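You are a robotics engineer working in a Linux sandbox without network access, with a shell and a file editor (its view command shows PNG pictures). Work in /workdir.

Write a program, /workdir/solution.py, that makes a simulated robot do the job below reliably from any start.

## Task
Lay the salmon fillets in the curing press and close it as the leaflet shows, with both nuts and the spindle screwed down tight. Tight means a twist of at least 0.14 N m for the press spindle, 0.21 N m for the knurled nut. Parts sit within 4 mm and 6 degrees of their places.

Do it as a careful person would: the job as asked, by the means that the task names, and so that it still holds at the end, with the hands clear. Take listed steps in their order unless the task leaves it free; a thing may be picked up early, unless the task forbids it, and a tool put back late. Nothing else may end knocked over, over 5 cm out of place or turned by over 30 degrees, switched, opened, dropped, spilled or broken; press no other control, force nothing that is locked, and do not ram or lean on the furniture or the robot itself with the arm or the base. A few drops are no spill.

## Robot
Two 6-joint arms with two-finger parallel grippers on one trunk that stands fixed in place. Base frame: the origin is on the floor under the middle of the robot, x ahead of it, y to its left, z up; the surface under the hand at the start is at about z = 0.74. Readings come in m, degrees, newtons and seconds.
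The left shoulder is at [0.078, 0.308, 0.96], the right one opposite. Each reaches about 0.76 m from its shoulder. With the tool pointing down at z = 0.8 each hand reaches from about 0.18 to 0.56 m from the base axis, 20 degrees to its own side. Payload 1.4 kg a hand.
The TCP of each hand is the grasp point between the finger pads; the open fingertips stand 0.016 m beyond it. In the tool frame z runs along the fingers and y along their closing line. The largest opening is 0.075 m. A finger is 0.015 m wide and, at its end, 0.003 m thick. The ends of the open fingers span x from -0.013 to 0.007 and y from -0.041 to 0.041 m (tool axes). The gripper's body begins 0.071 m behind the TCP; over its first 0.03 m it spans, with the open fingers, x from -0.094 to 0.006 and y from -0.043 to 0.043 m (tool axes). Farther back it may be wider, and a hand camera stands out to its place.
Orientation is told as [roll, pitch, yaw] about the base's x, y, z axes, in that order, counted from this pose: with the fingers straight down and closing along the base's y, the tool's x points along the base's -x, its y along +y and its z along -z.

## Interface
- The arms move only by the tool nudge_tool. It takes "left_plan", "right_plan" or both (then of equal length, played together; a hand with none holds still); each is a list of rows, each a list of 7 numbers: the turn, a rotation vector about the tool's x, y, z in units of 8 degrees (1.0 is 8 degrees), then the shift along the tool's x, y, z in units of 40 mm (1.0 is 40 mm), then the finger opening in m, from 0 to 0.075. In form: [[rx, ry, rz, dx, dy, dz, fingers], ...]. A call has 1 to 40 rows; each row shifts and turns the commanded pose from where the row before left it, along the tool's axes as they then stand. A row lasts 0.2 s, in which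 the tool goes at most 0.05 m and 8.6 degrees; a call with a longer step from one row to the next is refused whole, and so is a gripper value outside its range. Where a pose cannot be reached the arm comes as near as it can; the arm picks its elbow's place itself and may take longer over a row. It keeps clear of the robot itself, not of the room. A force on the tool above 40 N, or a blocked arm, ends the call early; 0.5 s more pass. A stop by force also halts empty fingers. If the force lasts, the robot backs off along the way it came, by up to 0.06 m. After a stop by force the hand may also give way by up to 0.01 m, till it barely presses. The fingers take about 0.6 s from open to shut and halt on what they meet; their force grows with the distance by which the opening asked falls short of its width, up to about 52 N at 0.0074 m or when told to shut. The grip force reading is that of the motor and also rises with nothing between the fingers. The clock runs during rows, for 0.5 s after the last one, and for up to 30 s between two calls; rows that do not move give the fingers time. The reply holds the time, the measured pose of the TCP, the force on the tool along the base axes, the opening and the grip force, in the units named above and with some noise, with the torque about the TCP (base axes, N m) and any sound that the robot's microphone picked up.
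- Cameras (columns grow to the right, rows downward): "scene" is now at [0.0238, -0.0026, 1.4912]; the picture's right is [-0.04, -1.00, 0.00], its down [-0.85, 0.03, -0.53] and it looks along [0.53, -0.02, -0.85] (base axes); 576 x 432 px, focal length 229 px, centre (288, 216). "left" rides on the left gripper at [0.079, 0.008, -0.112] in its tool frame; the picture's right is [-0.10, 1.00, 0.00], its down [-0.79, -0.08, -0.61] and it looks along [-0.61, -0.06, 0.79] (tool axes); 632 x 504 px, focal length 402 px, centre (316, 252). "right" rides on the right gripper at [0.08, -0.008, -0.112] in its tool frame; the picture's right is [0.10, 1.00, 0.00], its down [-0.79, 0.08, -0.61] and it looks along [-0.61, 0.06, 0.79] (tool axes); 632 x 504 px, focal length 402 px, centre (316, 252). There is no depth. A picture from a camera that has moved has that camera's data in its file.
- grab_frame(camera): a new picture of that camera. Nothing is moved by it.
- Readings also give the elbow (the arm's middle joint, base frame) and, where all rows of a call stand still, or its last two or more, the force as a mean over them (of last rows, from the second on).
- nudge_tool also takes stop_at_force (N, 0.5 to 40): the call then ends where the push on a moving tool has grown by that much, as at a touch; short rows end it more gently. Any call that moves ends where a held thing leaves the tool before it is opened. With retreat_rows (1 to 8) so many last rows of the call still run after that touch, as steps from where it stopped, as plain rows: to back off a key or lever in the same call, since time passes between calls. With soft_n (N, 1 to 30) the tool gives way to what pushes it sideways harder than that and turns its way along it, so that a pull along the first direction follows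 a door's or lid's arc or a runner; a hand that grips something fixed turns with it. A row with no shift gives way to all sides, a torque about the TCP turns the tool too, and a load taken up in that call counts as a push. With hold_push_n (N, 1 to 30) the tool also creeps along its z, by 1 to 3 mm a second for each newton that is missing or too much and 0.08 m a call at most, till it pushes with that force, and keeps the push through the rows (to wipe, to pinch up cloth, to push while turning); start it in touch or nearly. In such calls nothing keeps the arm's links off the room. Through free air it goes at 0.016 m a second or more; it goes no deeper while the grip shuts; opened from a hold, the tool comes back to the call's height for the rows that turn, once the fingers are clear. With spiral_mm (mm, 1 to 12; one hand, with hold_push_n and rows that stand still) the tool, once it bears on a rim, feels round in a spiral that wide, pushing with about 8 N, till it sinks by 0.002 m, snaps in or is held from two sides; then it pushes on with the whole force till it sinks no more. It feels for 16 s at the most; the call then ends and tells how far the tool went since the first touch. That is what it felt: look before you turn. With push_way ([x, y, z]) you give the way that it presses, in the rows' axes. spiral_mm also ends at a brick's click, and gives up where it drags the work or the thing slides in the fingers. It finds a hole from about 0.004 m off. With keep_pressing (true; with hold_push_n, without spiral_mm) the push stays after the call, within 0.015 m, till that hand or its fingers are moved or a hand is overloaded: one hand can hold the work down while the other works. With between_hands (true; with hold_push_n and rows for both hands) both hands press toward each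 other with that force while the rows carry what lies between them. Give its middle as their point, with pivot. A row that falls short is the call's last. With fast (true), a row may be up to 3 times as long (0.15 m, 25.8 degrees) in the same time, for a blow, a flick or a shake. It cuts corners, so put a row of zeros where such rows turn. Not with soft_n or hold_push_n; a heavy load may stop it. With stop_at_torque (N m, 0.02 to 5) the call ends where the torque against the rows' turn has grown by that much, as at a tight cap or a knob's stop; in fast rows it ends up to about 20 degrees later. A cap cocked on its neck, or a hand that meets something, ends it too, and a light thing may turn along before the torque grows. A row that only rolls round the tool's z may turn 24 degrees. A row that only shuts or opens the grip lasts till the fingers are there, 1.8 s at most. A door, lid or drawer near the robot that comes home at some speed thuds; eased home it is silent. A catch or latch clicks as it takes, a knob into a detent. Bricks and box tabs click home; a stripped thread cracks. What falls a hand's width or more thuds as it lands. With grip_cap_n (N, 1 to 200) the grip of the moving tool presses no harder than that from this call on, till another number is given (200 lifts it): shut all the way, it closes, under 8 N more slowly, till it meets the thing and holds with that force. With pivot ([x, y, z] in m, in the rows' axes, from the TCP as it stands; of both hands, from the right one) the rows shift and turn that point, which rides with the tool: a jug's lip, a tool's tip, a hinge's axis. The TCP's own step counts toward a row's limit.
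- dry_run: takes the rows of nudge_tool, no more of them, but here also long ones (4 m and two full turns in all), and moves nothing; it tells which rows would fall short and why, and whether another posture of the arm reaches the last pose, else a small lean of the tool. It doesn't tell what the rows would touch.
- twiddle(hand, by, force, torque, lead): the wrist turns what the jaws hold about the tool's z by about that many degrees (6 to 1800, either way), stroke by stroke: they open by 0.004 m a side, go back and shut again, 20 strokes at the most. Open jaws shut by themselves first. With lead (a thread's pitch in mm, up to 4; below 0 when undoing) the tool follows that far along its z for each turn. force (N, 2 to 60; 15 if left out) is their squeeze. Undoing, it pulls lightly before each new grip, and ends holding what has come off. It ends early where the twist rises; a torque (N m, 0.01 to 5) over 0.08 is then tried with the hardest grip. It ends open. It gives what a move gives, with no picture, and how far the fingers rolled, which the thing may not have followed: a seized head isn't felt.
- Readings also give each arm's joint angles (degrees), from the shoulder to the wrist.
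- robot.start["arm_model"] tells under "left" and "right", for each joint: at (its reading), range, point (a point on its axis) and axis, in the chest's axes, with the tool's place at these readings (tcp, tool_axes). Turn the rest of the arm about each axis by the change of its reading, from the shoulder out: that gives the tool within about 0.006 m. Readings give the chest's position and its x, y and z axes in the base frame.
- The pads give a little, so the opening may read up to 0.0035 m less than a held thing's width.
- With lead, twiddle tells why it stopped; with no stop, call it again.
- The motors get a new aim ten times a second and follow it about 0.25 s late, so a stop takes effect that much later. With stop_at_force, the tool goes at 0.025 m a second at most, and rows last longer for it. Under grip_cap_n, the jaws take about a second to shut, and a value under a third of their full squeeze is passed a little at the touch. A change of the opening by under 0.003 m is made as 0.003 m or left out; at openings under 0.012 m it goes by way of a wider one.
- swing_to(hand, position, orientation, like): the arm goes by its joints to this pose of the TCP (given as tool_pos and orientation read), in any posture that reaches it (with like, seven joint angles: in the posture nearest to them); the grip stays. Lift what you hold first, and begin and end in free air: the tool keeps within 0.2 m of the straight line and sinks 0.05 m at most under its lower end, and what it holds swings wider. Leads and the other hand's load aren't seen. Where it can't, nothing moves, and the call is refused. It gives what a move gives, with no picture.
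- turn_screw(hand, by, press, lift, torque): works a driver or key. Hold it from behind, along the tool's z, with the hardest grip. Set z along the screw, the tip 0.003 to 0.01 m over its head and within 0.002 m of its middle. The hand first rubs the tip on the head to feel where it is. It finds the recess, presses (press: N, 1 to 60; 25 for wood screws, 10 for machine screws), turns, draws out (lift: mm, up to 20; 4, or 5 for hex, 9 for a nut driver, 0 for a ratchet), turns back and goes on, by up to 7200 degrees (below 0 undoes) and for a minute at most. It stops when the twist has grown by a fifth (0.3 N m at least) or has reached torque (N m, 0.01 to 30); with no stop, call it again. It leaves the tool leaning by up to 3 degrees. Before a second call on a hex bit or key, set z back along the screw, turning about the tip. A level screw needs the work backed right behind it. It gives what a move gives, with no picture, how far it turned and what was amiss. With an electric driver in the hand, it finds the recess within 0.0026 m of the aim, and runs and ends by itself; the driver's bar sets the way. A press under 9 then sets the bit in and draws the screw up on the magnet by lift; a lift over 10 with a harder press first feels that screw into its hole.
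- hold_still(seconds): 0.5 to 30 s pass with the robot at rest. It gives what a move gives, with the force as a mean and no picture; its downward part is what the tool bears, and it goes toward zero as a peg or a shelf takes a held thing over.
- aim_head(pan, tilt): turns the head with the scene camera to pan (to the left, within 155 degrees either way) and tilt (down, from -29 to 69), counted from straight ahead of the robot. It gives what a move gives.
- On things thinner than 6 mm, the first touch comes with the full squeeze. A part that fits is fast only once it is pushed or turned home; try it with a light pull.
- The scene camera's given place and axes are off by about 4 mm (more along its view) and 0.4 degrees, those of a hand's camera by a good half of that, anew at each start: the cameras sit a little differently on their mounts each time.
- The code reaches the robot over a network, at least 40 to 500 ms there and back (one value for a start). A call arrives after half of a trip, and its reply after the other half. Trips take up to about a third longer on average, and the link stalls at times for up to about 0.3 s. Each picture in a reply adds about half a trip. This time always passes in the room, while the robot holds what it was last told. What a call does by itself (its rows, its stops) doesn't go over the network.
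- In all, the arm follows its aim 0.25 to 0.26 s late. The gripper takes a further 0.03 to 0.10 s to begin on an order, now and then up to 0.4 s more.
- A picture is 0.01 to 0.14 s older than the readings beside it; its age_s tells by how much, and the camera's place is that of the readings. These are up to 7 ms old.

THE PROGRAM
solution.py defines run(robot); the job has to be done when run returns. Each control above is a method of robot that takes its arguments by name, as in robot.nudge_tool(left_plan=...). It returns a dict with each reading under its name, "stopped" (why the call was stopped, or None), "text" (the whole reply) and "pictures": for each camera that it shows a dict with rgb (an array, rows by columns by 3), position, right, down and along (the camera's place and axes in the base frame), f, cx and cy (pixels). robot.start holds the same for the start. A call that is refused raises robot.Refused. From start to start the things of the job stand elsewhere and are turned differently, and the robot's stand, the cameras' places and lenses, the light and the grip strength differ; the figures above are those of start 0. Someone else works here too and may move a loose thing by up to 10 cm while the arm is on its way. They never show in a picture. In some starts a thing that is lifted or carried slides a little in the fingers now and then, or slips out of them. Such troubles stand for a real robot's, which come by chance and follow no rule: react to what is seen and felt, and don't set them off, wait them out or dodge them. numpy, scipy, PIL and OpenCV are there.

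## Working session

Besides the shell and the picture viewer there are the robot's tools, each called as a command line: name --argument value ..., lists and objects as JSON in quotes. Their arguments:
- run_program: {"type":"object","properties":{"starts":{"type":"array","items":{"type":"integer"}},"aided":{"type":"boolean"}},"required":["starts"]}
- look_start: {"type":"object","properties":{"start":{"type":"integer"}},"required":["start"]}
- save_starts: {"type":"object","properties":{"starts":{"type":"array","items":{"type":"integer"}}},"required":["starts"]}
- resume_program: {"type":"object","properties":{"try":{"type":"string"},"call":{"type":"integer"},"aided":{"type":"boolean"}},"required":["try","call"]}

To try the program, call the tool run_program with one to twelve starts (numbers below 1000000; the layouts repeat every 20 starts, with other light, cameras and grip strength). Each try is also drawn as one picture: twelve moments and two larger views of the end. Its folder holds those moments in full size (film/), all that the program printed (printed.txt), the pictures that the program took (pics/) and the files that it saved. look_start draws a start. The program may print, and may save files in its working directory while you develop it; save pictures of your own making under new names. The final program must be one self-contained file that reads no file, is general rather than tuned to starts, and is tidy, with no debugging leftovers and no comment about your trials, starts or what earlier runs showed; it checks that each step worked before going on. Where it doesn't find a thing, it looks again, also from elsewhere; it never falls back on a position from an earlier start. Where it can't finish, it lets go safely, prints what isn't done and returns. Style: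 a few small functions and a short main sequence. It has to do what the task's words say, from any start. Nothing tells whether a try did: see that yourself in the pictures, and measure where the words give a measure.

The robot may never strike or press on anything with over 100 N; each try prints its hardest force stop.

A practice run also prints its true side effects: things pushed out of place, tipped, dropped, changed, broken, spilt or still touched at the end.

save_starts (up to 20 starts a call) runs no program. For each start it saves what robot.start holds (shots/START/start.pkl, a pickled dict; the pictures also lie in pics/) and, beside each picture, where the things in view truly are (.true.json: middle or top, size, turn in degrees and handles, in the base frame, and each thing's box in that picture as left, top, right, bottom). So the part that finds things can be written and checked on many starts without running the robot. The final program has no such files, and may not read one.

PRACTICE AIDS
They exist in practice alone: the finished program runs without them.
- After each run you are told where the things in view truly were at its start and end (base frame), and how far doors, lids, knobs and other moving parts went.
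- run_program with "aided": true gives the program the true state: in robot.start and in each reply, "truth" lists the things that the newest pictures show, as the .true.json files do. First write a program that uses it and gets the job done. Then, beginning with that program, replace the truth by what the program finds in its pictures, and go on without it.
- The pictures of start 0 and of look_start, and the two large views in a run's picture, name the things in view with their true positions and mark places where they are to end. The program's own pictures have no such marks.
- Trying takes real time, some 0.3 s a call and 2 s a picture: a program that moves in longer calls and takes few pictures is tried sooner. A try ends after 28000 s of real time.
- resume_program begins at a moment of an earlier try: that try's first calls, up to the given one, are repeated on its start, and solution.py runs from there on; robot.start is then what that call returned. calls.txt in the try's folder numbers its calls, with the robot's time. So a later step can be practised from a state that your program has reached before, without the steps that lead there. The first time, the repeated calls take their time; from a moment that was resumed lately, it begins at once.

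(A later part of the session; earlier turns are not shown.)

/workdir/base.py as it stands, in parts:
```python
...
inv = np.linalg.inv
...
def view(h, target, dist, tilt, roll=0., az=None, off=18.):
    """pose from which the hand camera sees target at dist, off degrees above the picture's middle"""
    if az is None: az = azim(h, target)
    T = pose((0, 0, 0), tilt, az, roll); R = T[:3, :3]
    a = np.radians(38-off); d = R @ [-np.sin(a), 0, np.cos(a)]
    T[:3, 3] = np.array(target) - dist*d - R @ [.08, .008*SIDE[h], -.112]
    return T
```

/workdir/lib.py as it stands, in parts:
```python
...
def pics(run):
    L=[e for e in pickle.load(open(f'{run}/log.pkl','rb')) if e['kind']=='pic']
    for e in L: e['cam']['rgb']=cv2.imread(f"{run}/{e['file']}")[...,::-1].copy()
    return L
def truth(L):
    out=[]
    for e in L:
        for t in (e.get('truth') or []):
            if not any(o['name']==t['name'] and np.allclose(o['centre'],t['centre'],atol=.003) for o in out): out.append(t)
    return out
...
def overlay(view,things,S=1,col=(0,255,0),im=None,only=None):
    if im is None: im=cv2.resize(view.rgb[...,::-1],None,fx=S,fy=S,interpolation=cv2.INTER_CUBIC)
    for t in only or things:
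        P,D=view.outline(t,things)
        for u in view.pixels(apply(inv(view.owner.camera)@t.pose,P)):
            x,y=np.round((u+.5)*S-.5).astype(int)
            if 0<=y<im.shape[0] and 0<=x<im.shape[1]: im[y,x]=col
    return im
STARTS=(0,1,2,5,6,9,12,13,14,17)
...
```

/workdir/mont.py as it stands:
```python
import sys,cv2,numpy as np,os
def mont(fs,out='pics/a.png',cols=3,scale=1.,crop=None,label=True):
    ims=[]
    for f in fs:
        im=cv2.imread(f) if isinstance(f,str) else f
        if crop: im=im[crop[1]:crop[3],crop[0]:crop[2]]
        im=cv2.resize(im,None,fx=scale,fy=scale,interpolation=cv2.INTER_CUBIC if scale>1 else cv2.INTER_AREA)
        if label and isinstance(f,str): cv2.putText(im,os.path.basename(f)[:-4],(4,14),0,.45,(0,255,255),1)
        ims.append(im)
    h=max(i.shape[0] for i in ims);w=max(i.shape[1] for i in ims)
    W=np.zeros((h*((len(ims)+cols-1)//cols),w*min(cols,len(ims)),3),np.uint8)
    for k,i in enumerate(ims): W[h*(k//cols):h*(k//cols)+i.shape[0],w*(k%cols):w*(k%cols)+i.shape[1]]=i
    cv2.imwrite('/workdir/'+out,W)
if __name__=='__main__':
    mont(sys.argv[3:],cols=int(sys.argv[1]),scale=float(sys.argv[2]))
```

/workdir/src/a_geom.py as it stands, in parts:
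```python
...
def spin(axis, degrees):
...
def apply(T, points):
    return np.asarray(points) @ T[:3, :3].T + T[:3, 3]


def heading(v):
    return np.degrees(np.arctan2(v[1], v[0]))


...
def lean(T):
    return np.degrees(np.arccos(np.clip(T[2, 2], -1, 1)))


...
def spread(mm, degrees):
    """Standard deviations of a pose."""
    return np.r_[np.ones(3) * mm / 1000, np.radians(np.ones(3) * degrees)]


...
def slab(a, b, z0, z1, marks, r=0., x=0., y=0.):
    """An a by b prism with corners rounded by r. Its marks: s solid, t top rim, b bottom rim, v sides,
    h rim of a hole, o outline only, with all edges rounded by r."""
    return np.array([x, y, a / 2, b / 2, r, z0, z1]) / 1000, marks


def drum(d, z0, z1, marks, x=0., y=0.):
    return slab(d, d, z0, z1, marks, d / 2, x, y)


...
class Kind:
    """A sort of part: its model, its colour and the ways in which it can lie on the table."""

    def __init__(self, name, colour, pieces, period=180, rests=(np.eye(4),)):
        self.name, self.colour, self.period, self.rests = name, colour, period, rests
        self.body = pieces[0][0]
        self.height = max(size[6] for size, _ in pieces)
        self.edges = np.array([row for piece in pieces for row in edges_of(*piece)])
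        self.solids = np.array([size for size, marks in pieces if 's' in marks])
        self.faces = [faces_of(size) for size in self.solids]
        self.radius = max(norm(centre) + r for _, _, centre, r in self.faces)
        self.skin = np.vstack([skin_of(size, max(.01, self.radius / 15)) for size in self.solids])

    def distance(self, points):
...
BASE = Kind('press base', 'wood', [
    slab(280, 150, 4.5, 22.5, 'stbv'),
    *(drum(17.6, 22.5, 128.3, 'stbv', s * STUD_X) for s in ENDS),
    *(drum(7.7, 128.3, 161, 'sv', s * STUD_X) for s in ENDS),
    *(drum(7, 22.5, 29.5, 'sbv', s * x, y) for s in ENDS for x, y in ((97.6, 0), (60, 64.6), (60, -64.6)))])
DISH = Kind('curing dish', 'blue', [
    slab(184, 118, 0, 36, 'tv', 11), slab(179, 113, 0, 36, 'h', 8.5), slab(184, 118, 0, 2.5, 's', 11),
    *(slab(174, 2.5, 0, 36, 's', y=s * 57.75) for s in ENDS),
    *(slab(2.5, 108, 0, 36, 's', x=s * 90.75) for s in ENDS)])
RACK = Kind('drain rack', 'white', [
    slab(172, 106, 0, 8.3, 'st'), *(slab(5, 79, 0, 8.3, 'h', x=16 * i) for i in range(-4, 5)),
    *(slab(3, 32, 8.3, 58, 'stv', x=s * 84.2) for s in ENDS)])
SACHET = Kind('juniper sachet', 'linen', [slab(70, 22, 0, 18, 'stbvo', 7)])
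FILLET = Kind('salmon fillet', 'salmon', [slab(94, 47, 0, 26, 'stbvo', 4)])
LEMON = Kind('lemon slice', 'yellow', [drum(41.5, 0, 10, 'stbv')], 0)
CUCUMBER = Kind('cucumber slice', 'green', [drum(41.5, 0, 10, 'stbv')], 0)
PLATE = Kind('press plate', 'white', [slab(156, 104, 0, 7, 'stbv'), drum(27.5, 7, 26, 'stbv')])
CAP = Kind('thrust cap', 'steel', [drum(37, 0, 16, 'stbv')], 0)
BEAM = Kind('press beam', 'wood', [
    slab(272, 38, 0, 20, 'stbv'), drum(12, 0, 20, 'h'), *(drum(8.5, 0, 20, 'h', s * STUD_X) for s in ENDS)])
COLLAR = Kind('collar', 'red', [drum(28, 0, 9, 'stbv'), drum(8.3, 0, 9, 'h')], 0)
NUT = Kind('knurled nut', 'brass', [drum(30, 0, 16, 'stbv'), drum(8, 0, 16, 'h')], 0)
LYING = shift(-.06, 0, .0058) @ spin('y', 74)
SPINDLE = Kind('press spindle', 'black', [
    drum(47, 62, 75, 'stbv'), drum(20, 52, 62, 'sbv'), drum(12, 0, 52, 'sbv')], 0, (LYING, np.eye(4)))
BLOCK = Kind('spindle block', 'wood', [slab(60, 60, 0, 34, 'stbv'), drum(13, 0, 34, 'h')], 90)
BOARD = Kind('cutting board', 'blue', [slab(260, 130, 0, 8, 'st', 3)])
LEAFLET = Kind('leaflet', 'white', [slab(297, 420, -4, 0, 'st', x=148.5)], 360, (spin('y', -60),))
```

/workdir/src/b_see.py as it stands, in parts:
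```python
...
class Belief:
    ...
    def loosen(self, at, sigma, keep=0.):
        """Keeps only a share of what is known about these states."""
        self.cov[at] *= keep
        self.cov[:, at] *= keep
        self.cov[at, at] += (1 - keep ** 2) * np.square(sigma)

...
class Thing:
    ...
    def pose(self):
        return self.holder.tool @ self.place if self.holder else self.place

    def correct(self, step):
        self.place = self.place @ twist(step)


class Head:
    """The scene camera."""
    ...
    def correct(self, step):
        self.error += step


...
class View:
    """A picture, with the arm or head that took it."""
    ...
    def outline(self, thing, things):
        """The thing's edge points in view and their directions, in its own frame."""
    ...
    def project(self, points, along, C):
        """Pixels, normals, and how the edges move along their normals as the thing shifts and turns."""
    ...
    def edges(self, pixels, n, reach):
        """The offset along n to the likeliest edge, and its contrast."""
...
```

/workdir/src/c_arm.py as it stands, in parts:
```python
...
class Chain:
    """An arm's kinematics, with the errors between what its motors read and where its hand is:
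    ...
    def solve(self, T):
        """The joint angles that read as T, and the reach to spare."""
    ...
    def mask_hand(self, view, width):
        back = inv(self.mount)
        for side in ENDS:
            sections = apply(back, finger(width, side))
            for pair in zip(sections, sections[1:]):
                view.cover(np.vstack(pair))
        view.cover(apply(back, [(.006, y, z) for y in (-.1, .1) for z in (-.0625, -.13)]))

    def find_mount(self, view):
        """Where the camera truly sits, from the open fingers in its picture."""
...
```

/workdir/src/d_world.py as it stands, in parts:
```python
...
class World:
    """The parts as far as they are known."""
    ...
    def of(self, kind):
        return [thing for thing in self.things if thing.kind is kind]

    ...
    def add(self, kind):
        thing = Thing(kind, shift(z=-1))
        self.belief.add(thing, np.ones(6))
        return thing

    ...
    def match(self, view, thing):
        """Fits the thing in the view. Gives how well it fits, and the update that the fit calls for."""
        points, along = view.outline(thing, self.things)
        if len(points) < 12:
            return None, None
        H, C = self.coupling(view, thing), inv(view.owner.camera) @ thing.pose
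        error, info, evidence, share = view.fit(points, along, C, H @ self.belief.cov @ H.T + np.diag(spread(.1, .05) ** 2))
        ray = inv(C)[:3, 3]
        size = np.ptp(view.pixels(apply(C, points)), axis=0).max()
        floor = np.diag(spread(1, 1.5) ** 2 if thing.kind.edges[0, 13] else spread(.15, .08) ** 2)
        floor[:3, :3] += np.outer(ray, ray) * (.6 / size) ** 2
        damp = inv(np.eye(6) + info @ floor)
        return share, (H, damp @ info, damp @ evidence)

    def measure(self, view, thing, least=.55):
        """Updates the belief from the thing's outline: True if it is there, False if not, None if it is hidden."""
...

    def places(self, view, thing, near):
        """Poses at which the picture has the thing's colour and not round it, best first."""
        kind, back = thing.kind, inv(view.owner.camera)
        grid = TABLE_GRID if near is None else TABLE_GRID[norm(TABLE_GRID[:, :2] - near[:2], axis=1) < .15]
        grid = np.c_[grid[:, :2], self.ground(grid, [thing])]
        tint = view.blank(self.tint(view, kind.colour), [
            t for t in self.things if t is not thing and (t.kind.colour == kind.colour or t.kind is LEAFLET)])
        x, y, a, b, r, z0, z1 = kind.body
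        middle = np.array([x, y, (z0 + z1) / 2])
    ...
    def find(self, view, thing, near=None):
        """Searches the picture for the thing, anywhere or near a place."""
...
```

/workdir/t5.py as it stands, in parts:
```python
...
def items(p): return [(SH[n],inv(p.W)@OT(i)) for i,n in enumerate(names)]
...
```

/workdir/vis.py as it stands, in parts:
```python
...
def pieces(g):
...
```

View /workdir/pics/a.png

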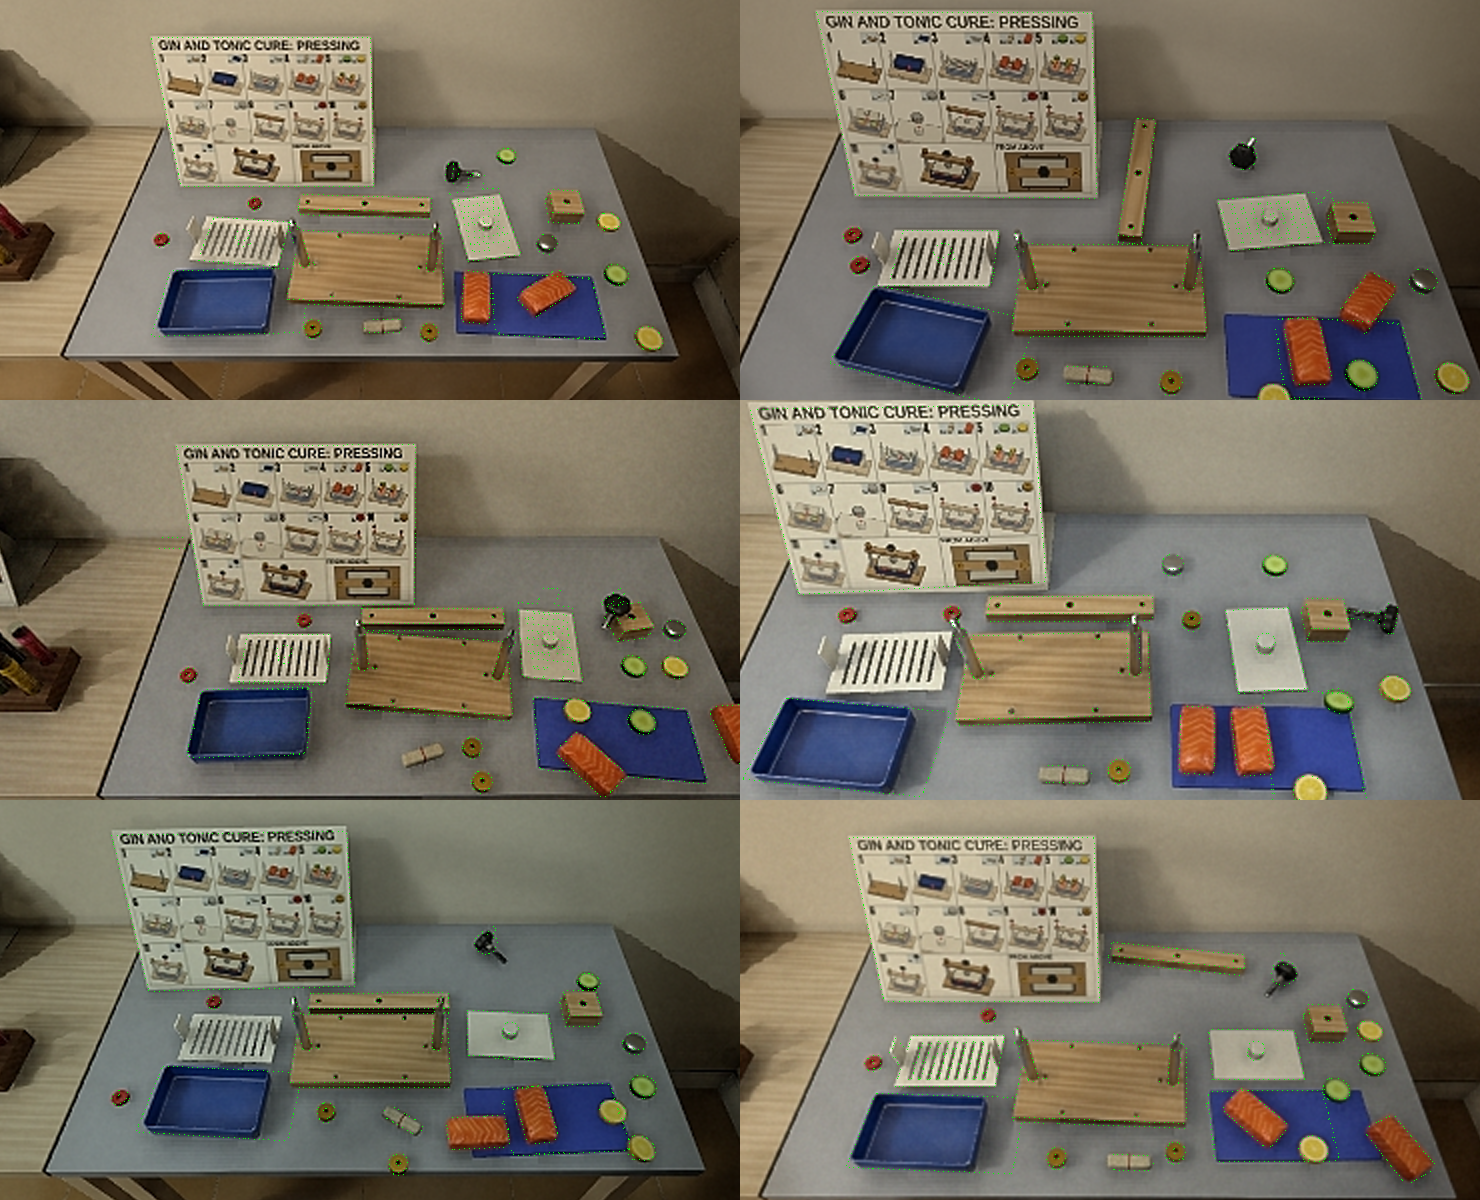

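```bash
cd /workdir && python3 - <<'E'
s=open('src/a_geom.py').read()
s=s.replace('''    """A sort of part: its model, its colour and the ways in which it can lie on the table."""

    def __init__(self, name, colour, pieces, period=180, rests=(np.eye(4),)):
        self.name, self.colour, self.period, self.rests = name, colour, period, rests
''','''    """A sort of part: its colour, its model and how rough that is (mm), the turn after which it looks the
    same (0 if round), and the ways in which it can lie on the table."""

    def __init__(self, name, colour, pieces, period=180, rough=.15, rests=(np.eye(4),)):
        self.name, self.colour, self.period, self.rough, self.rests = name, colour, period, rough, rests
''')
s=s.replace("0, (LYING, np.eye(4)))","0, .4, (LYING, np.eye(4)))").replace("360, (spin('y', -60),))","360, 6, (spin('y', -60),))").replace("'st', 3)])","'st', 3)], rough=2)")
s=s.replace("'stbvo', 7)])","'stbvo', 7)], rough=.6)").replace("'stbvo', 4)])","'stbvo', 4)], rough=.8)").replace("[drum(41.5, 0, 10, 'stbv')], 0)","[drum(41.5, 0, 10, 'stbv')], 0, .3)")
s=s.replace("self.body = pieces[0][0]","self.body, self.pieces = pieces[0][0], pieces")
open('src/a_geom.py','w').write(s)
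s=open('src/d_world.py').read()
s=s.replace("np.diag(spread(1, 1.5) ** 2 if thing.kind.edges[0, 13] else spread(.15, .08) ** 2)","np.diag((thing.kind.rough / 1000 / np.repeat([1, thing.kind.radius], 3)) ** 2)")
s=s.replace("    def places(self",'''    def review(self, view, things=None):
        """Measures the things in view, the largest in the picture first."""
        counts = [(len(view.outline(thing, self.things)[0]) / thing.kind.rough ** .5, thing) for thing in things or self.things]
        return {thing: self.measure(view, thing) for count, thing in sorted(counts, key=lambda item: -item[0]) if count}

    def places(self''')
open('src/d_world.py','w').write(s)
E
cat > t11.py <<'E'
from lib import *
ORDER=[BASE,LEAFLET,DISH,BOARD,PLATE,RACK,BEAM,BLOCK,FILLET,FILLET,LEMON,LEMON,CUCUMBER,CUCUMBER,COLLAR,COLLAR,NUT,NUT,SPINDLE,SACHET,CAP]
def errs(w,T):
    D=[]
    for t in w.things:
        c=apply(t.pose,[0,0,t.kind.height/2]); d=[c-x['centre'] for x in T if x['name']==t.kind.name]
        if d: D.append((t,c,min(d,key=norm)))
    good=[x for x in D if norm(x[2])<.03]; A=np.vstack([[[1,0,-c[1]],[0,1,c[0]]] for t,c,d in good]); b=np.concatenate([d[:2] for t,c,d in good]); p=np.linalg.lstsq(A,b,rcond=None)[0]
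    r=[(t,d-np.r_[p[0]-p[2]*c[1],p[1]+p[2]*c[0],0]) for t,c,d in D]
    return f"gauge {(p*1000).round(0)} med {np.median([norm(d) for t,d in r])*1000:.1f} "+' '.join(f"{t.kind.name.split()[-1]}{(d*1000).round(0)}" for t,d in r if norm(d)>.003)
def survey(s,verbose=True):
    L=pics(f'runs/007_start{s}'); T=truth(L); C={'scene':Head(),'left':Chain('left'),'right':Chain('right')}; w=World(C.values()); t0=time.time()
    for e in L[:2]: C[e['h']].find_mount(View(e['cam'],C[e['h']]))
    v=View(L[2]['cam'],C['scene']); out=[]
    for k in ORDER:
        t=w.add(k); ok=w.find(v,t); sc=sorted([a for a,_ in w.trials])[::-1]+[0,0]
        if not ok or sc[0]<1.7: out.append(f"{k.name.split()[-1][:4]}{'' if ok else '!!'} {sc[0]:.1f}")
    print(s,round(time.time()-t0),' '.join(out),errs(w,T)); V=[]; bad=[]
    for i,e in enumerate(L[3:]):
        a=C[e['h']]; q=a.q; v=View(e['cam'],a); a.mask_hand(v,.075); w.belief.loosen(a.at[16:],a.REST); a.error[16:]=0
        if i%5==0:
            cov=w.belief.cov.copy(); w.measure(v,w.of(BASE)[0],.3); w.belief.cov=cov
        r=w.review(v); bad+=[f"{i}{t.kind.name.split()[-1][:4]}" for t,ok in r.items() if ok is not None and not ok]; v.cam=a.camera; v.q=a.q; V.append(v)
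    print('   ',round(time.time()-t0),errs(w,T),'BAD',*bad)
    return w,V,C,T
if __name__=='__main__':
    R={}
    for s in STARTS:
        w,V,C,T=survey(s); R[s]=(w,[(v.rgb,v.f,v.centre,v.cam,v.free,v.q,v.owner.name) for v in V],C,T)
        for h in ('left','right'): e=C[h].error; print('       ',h,np.degrees(e[:6]).round(1),np.degrees(e[6:10]).round(2),(e[10:13]*1000).round(0),np.degrees(e[13:16]).round(1))
    pickle.dump(R,open('surv.pkl','wb'))
E
python3 t11.py
```

```text
0 9  gauge [ -6. -14.   2.] med 3.5 base[ 0.  3. -2.] dish[-2.  3. -0.] rack[1. 3. 0.] beam[ 1. 10. -0.] slice[-3. -3. -0.] slice[-0. -5. -0.] slice[-3. -3. -0.] nut[-3.  3. -0.] nut[ 0.  4. -0.] sachet[  0. -10.   0.] cap[ 4. -8.  0.]
    11 gauge [ -6. -13.   0.] med 1.4 spindle[-3. -2. -1.] BAD 1leaf 2leaf 7cap 8fill 8spin
        left [ 0.3  0.3  0.1 -0.2  1.9 -2. ] [ 0.    0.03  0.32 -0.51] [ -6. -15.   2.] [ 0.  -0.6 -0.2]
        right [-0.2  0.4  0.1  0.8 -0.9 -3.1] [-0.01  0.06  0.37  0.92] [ -2. -10.   4.] [-0.2 -0.4 -0.2]
1 9  gauge [-7. -9.  5.] med 1.8 dish[-4.  2. -0.] fillet[-2.  0. -4.] slice[ 1. -2. -5.] spindle[4. 2. 0.]
    11 gauge [ -7. -10.   6.] med 1.2 slice[ 2. -2. -5.] spindle[ 3.  3. -1.] BAD 0slic 4spin 6sach 8spin 9spin
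        left [ 0.2  0.4 -0.1  2.8  1.3 -2.1] [-0.01 -0.02  0.56 -0.09] [  2. -10.   1.] [-0.1 -0.1 -0.1]
        right [ 0.1  0.5 -0.  -2.2 -0.3  0.2] [-0.02  0.04  0.5   0.84] [-15. -10.   5.] [-0.2 -0.2  0.1]
2 8 dish 1.6 sach 1.7 gauge [ -2. -11.  26.] med 8.0 base[-0.  5. -1.] dish[ -38. -623.   -0.] rack[1. 9. 0.] beam[1. 5. 0.] fillet[-1. -1. -5.] fillet[-4. -8. -0.] slice[ 1. -3. -6.] slice[-1. -6. -0.] slice[-1. -5. -0.] slice[ 0. -6. -6.] collar[-1. 11.  0.] collar[2. 8. 1.] spindle[ 64. -44. -21.] sachet[496. 562.   0.] cap[ 1. -8. -0.]
    11 gauge [-1. -9. 23.] med 2.9 dish[ -36. -621.   -0.] fillet[-0.  0. -5.] slice[ 1. -5. -5.] slice[ 1. -2. -4.] collar[-0.  4.  0.] spindle[ 63. -42. -21.] sachet[490. 552.  -0.] BAD 0dish 2dish 2spin 2boar 2nut 3boar 6boar 7boar 8dish 8slic 8spin 9spin
        left [-0.4  0.  -0.4 -4.9  1.3  2.5] [-0.06 -0.02  0.19  0.02] [-32.  -0.   4.] [0.5 0.4 0.3]
        right [ 0.5  0.2 -0.2 -2.6 -0.8  3. ] [0.   0.04 0.23 0.57] [-8. -8.  3.] [-0.5 -0.5  0.3]
5 9  gauge [ 10. -17.   6.] med 3.7 base[-1.  3. -1.] dish[-3.  3. -0.] rack[-0.  3.  0.] block[ 1. -4.  0.] slice[-2. -2. -6.] slice[-1. -4. -0.] slice[ 0. -6. -8.] slice[ 4. -3.  0.] collar[1. 3. 1.] nut[-2.  3. -0.] spindle[ 1. -6.  0.] sachet[-4.  7. -0.] cap[ 4. -0. -0.]
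    11 gauge [  9. -16.   5.] med 1.6 slice[ 0. -2. -6.] slice[-2. -2. -3.] BAD 8fill
        left [-0.1  0.3  0.2 -0.6  0.9  5.2] [-0.03  0.03  0.64 -0.37] [  5. -12.   1.] [-0.  -0.4  0.1]
        right [ 0.1  1.4 -0.4 -1.  -0.2  7. ] [-0.01 -0.04  0.19  0.7 ] [  1. -21.   6.] [-0.4 -0.6  0.1]
6 9  gauge [-19. -10.  25.] med 1.7 slice[ 1. -5. -6.] nut[ 0.  3. -0.]
    11 gauge [-20. -10.  25.] med 1.0 slice[ 1. -1. -4.] BAD
        left [-1.   0.7 -0.   1.8 -1.7 -1.6] [-0.01  0.02  0.54 -0.4 ] [-19.  -5.   0.] [ 0.  -0.7  0.7]
        right [ 1.1  0.6  0.  -2.4  1.2 -4.6] [0.   0.04 0.4  0.75] [-22.  -5.   5.] [-0.3 -0.7  0.8]
9 9 sach 1.7 gauge [-5. -3.  3.] med 1.7 fillet[-0. -2. -4.] slice[ 5. -4. -8.] spindle[-3. -1.  0.] sachet[ 2.  4. -0.]
    11 gauge [-5. -4.  3.] med 1.3 fillet[ 1. -2. -4.] spindle[-3.  0. -1.] BAD 0spin
        left [-0.   0.2  0.1  2.6  0.4 -1. ] [-0.    0.09  0.4   0.13] [ 6. -3.  1.] [ 0.  -0.5  0. ]
        right [ 0.2  0.6 -0.2 -1.   0.6 -0.4] [-0.01 -0.03  0.38  0.32] [-11.  -2.   3.] [-0.2 -0.2  0.1]
12 10 coll 1.4 sach 1.5 cap 1.7 gauge [ -3. -13.  15.] med 2.6 dish[-4. -1.  0.] fillet[ 3.  0. -6.] slice[-3.  1.  0.] collar[-3. -4.  1.] collar[-274. -424.   26.] spindle[ 36. -34.   1.] sachet[6. 5. 0.] cap[ 4. -7.  0.]
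    12 gauge [ -3. -12.  15.] med 1.4 collar[-274. -426.   25.] spindle[ 37. -35.  -1.] BAD 0coll 2spin 2leaf 3leaf 8coll 8spin 9spin
        left [-0.3 -0.   0.1  2.4  1.4  5.1] [-0.    0.05  0.49 -0.23] [  2. -10.   0.] [-0.  -0.1  0.2]
        right [ 0.5  0.5 -0.  -0.9  0.8  1. ] [-0.    0.02  0.26  0.31] [ -5. -10.   5.] [-0.3 -0.3  0.4]
13 9  gauge [-11. -20.  -0.] med 1.7 base[ 0.  3. -2.] dish[-4.  2. -0.] fillet[1. 3. 1.]
    12 gauge [-10. -18.  -3.] med 1.0 dish[-4.  1. -0.] BAD 0leaf 0coll 1leaf 2leaf 3dish 4leaf 6leaf 7leaf 8leaf
        left [-0.   0.1  0.1 -1.7 -0.6  1.3] [0.01 0.05 0.47 0.28] [-14. -16.   4.] [ 0.2 -0.4  0. ]
        right [-0.1  0.3 -0.1  0.5  0.4  2.7] [-0.01  0.01  0.32  0.83] [-11. -19.   3.] [-0.2 -0.1 -0.1]
14 8  gauge [-14. -17.  -7.] med 4.3 base[ 1.  4. -1.] dish[-1.  3. -0.] rack[1. 3. 0.] beam[ 3. -2.  0.] slice[-2. -4.  1.] slice[-2. -8. -0.] slice[ 0. -5. -0.] slice[ 0. -5. -0.] nut[0. 3. 0.] nut[ 311. -163.   -0.] spindle[37. -3.  0.] sachet[-2.  7. -0.] cap[-1. -4.  0.]
    11 gauge [-13. -19.  -2.] med 2.9 fillet[-3.  1.  1.] fillet[-3.  0.  0.] slice[-5.  1.  3.] slice[-6. -2. -0.] slice[-4. -1.  0.] slice[-4. -2. -0.] nut[ 307. -164.    0.] spindle[32. -2. -0.] cap[-4. -2. -0.] BAD 8spin 9spin
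        left [ 0.3  0.4  0.1  0.7 -0.   2.1] [-0.    0.08  0.42  0.38] [ -7. -15.   1.] [ 0.1 -1.  -0.2]
        right [-0.3  0.5  0.1 -0.3  0.5 -0.7] [0.03 0.08 0.13 0.58] [-18. -14.   4.] [-0.3 -0.8 -0.2]
17 9 dish 1.3 gauge [ -2. -29.  30.] med 4.4 base[-0.  4. -1.] dish[ -34. -703.   -0.] fillet[ 3. -0. -8.] fillet[ 3. -3. -8.] slice[-2. -3. -5.] slice[-2.  1. -3.] slice[ 2. -6. -6.] nut[ -22. -123.   -0.] nut[-0.  5. -0.] spindle[ 16. -34.  -1.] sachet[0. 5. 0.]
    12 gauge [ -2. -25.  25.] med 2.9 dish[ -34. -704.   -0.] fillet[ 2. -3. -8.] fillet[ 1. -1. -7.] slice[-2. -2. -5.] slice[-2.  0. -3.] slice[ 1. -8. -5.] nut[ -23. -125.    0.] nut[-1.  3.  0.] spindle[ 11. -29.  -4.] BAD 0dish 0spin 0slic 1spin 2dish 2fill 2slic 2fill 3boar 5rack 5nut 5coll 5coll 6rack 6nut 6nut 8dish 8fill 8slic 8spin
        left [-0.4 -0.1  0.1 -5.3  1.1 -2.2] [0.07 0.05 0.33 0.14] [-28. -24.   1.] [ 0.4 -1.   0.3]
        right [ 0.5  2.2  1.1 -1.   0.1  0.7] [-0.    0.15  0.49  0.82] [  6. -16.  16.] [-0.5 -1.5  0.3]
```

```bash
cd /workdir && cat > dims.py <<'E'
from lib import *
class Fix:
    def __init__(s,cam): s.camera=cam
    def take_place(s,t): pass
def mkview(rgb,f,c,cam,free):
    v=View(dict(rgb=rgb,f=f,cx=c[0]+.5,cy=c[1]+.5,right=[1,0,0],down=[0,1,0],along=[0,0,1],position=[0,0,0]),Fix(cam)); v.free=free; return v
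def calib(items,make,p0,sig,pose_sigma,iters=(6,5,4,3,3,2,2),size=0):
    """items: list of (thing, things, views)"""
    p=np.array(p0,float); n=len(p)
    for reach in iters:
        K=make(*p); Kd=[make(*(p+1e-3*np.eye(n)[j])) for j in range(n)]; N=n+6*len(items); H=np.zeros((N,N)); b=np.zeros(N); sh=[]
        for i,(t,things,views) in enumerate(items):
            for v in views:
                t.kind=K; P,D=v.outline(t,things)
                if len(P)<max(12,size): continue
                dP=[]
                for k in Kd: t.kind=k; dP.append(v.outline(t,things)[0])
                t.kind=K
                if any(len(x)!=len(P) or abs(x-P).max()>1e-4 for x in dP): continue
                u,nn,J=v.project(P,D,inv(v.owner.camera)@t.pose); d,c=v.edges(u,nn,reach); w=np.minimum(c/.06,1)**2/(1+(d/(.4*reach))**2)**2; sh.append(np.mean((abs(d)<1)&(c>.02)))
                J=np.c_[np.array([((x-P)*J[:,:3]).sum(1)/1e-3 for x in dP]).T,J]; ix=np.r_[0:n,n+6*i:n+6*i+6]
                H[np.ix_(ix,ix)]+=J.T@(J*w[:,None]); b[ix]+=J.T@(w*d)
        pr=np.r_[1/np.square(sig),np.tile(1/pose_sigma**2,len(items))]; x=solve(H+np.diag(pr),b-pr*np.r_[p-p0,np.zeros(N-n)]); p+=x[:n]
        for i,(t,_,_) in enumerate(items): t.correct(x[n+6*i:n+6*i+6])
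    print(K.name,p.round(1),'views',len(sh),'share',np.mean(sh).round(2))
    return p
if __name__=='__main__':
    R=pickle.load(open('surv.pkl','rb')); R={s:R[s] for s in (0,1,5,6,9,13)}
    VV={s:[mkview(*x[:5]) for x in R[s][1]] for s in R}
    def its(name): return [(t,R[s][0].things,VV[s]) for s in R for t in R[s][0].things if t.kind.name==name]
    flat=spread((3,3,.05),(.02,.02,3))
    calib(its('leaflet'),lambda a,b:Kind('leaflet','white',[slab(a,b,-4,0,'st',x=a/2)]),[297,420],[20,20],spread(10,3),(10,10,8,8,6,4,3,2)); print([(t.pose[:3,3],round(lean(t.pose),1),round(heading(t.pose[:3,0]),1)) for t,_,_ in its('leaflet')])
    calib(its('cutting board'),lambda a,b:Kind('cutting board','blue',[slab(a,b,0,8,'st',3)]),[260,130],[20,20],flat)
    calib(its('spindle block'),lambda a,h,d:Kind('spindle block','blue',[slab(a,a+.001,0,h,'stbv'),drum(d,0,h,'h')]),[60,34,13],[3,3,3],flat)
    calib(its('juniper sachet'),lambda a,b,h,r:Kind('juniper sachet','blue',[slab(a,b,0,h,'stbvo',r)]),[70,22,18,7],[3,3,2,1],flat)
    calib(its('salmon fillet'),lambda a,b,h,r:Kind('salmon fillet','blue',[slab(a,b,0,h,'stbvo',r)]),[94,47,26,4],[3,3,2,2],flat)
    calib(its('lemon slice'),lambda d,h:Kind('lemon slice','blue',[drum(d,0,h,'stbv')]),[41.5,10],[3,3],flat)
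    calib(its('cucumber slice'),lambda d,h:Kind('cucumber slice','blue',[drum(d,0,h,'stbv')]),[41.5,10],[3,3],flat)
    calib(its('thrust cap'),lambda d,h:Kind('thrust cap','blue',[drum(d,0,h,'stbv')]),[37,16],[3,3],flat)
    calib(its('knurled nut'),lambda d,h,e:Kind('knurled nut','blue',[drum(d,0,h,'stbv'),drum(e,0,h,'h')]),[30,16,8],[3,3,3],flat)
    ims=[]
    for s in (0,1,5,9):
        for i in (8,9): ims.append(overlay(VV[s][i],R[s][0].things,1.5)[:450])
    mont(ims,cols=2)
E
python3 dims.py
```

```text
leaflet [296.1 412.7] views 54 share 0.64
[(array([0.6889, 0.2203, 0.7462]), np.float64(62.6), np.float64(-0.9)), (array([0.6376, 0.2701, 0.7441]), np.float64(58.9), np.float64(0.5)), (array([0.6606, 0.353 , 0.7432]), np.float64(59.8), np.float64(0.9)), (array([0.6727, 0.3374, 0.7446]), np.float64(59.5), np.float64(3.0)), (array([0.6391, 0.2754, 0.7455]), np.float64(60.2), np.float64(-0.0)), (array([0.6189, 0.207 , 0.7421]), np.float64(59.5), np.float64(0.1))]
cutting board [260.5 125.7] views 24 share 0.82
spindle block [60.1 33.6 13. ] views 28 share 0.96
juniper sachet [69.3 21.9 19.   7.8] views 22 share 0.81
salmon fillet [94. 47. 26.  4.] views 0 share nan
lemon slice [41.9  9.7] views 26 share 0.89
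cucumber slice [40.   9.6] views 41 share 0.94
thrust cap [37.2 14.3] views 24 share 0.94
knurled nut [29.7 15.7  8. ] views 44 share 0.76
numpy/_core/fromnumeric.py:3860: RuntimeWarning: Mean of empty slice.
  return _methods._mean(a, axis=axis, dtype=dtype,
numpy/_core/_methods.py:144: RuntimeWarning: invalid value encountered in scalar divide
  ret = ret.dtype.type(ret / rcount)
```

View /workdir/pics/a.png

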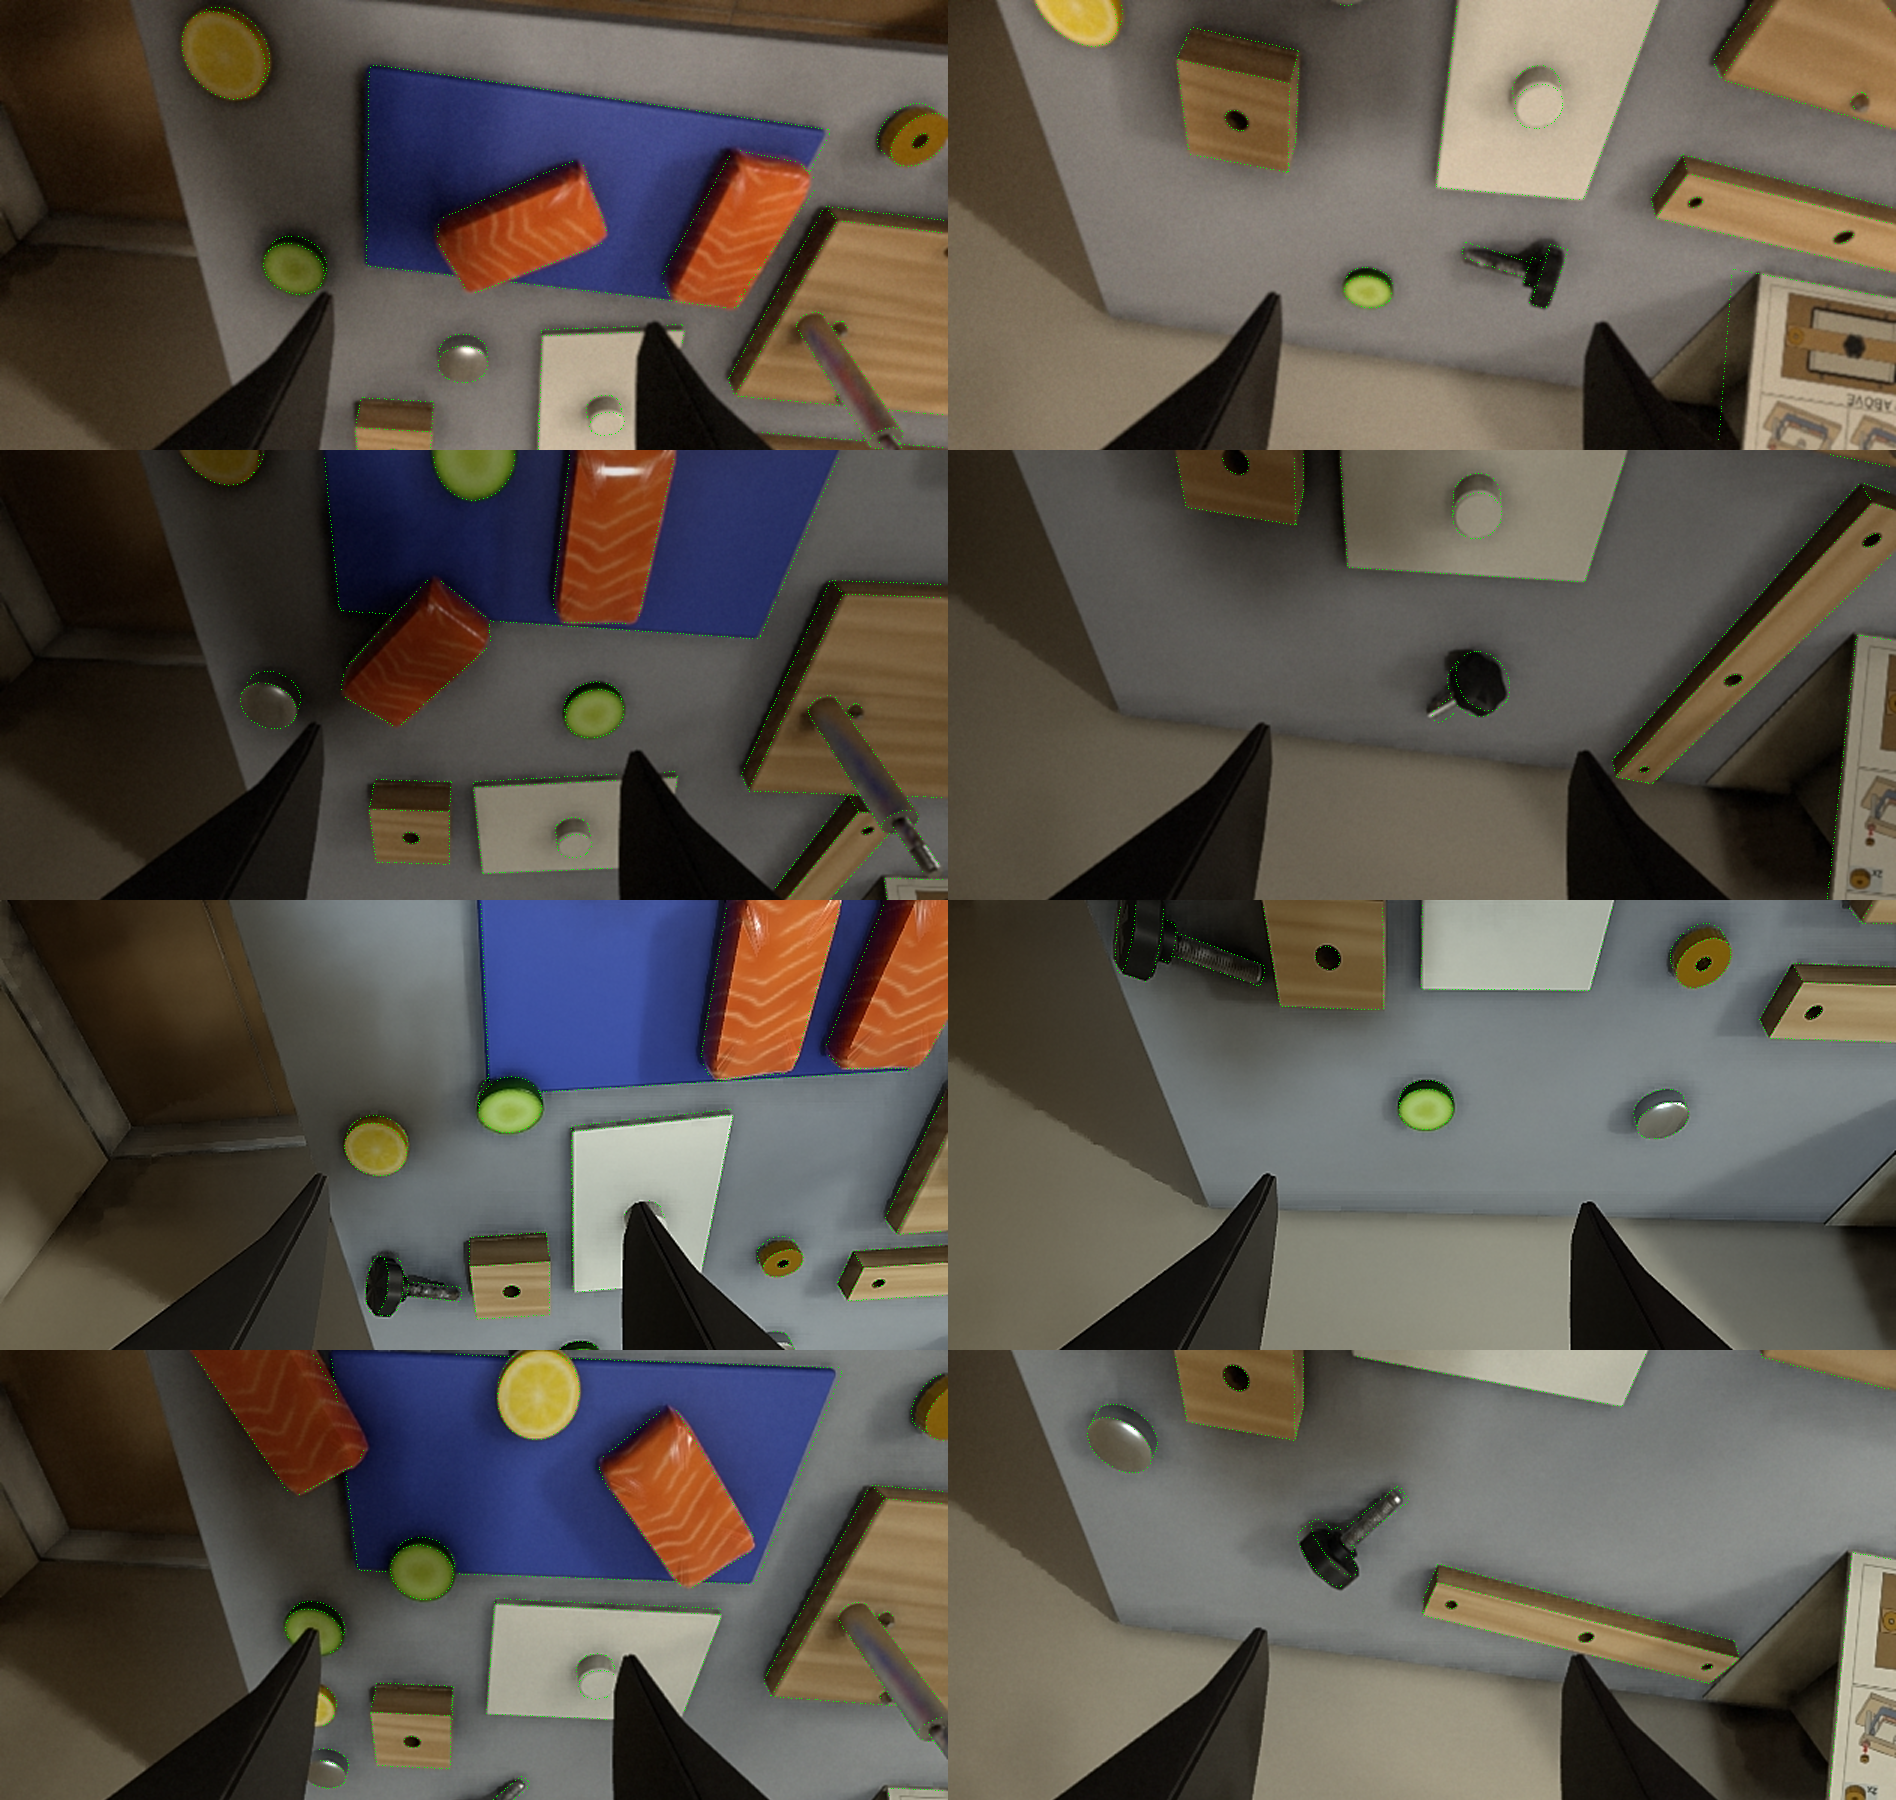

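```bash
cd /workdir && python3 - <<'E'
from lib import *
def c(f,x0,y0,x1,y1,S):
    im=cv2.imread(f)[y0:y1,x0:x1]; im=(255*(im/255.)**.5).astype(np.uint8); return cv2.resize(im,None,fx=S,fy=S,interpolation=cv2.INTER_CUBIC)
g=lambda p:glob.glob(p)[0]
mont([c(g('runs/005_start3/v025*'),165,30,385,180,3.5),c(g('runs/005_start3/v026*'),70,50,290,200,3.5),c(g('runs/007_start1/v012*'),290,110,400,185,7),c(g('runs/007_start2/v012*'),60,0,280,150,3.5),c(g('runs/007_start2/v011*'),200,170,420,320,3.5),c(g('runs/007_start5/v012*'),90,0,237,100,5)],cols=2)
E
```

```text
(no output)
```

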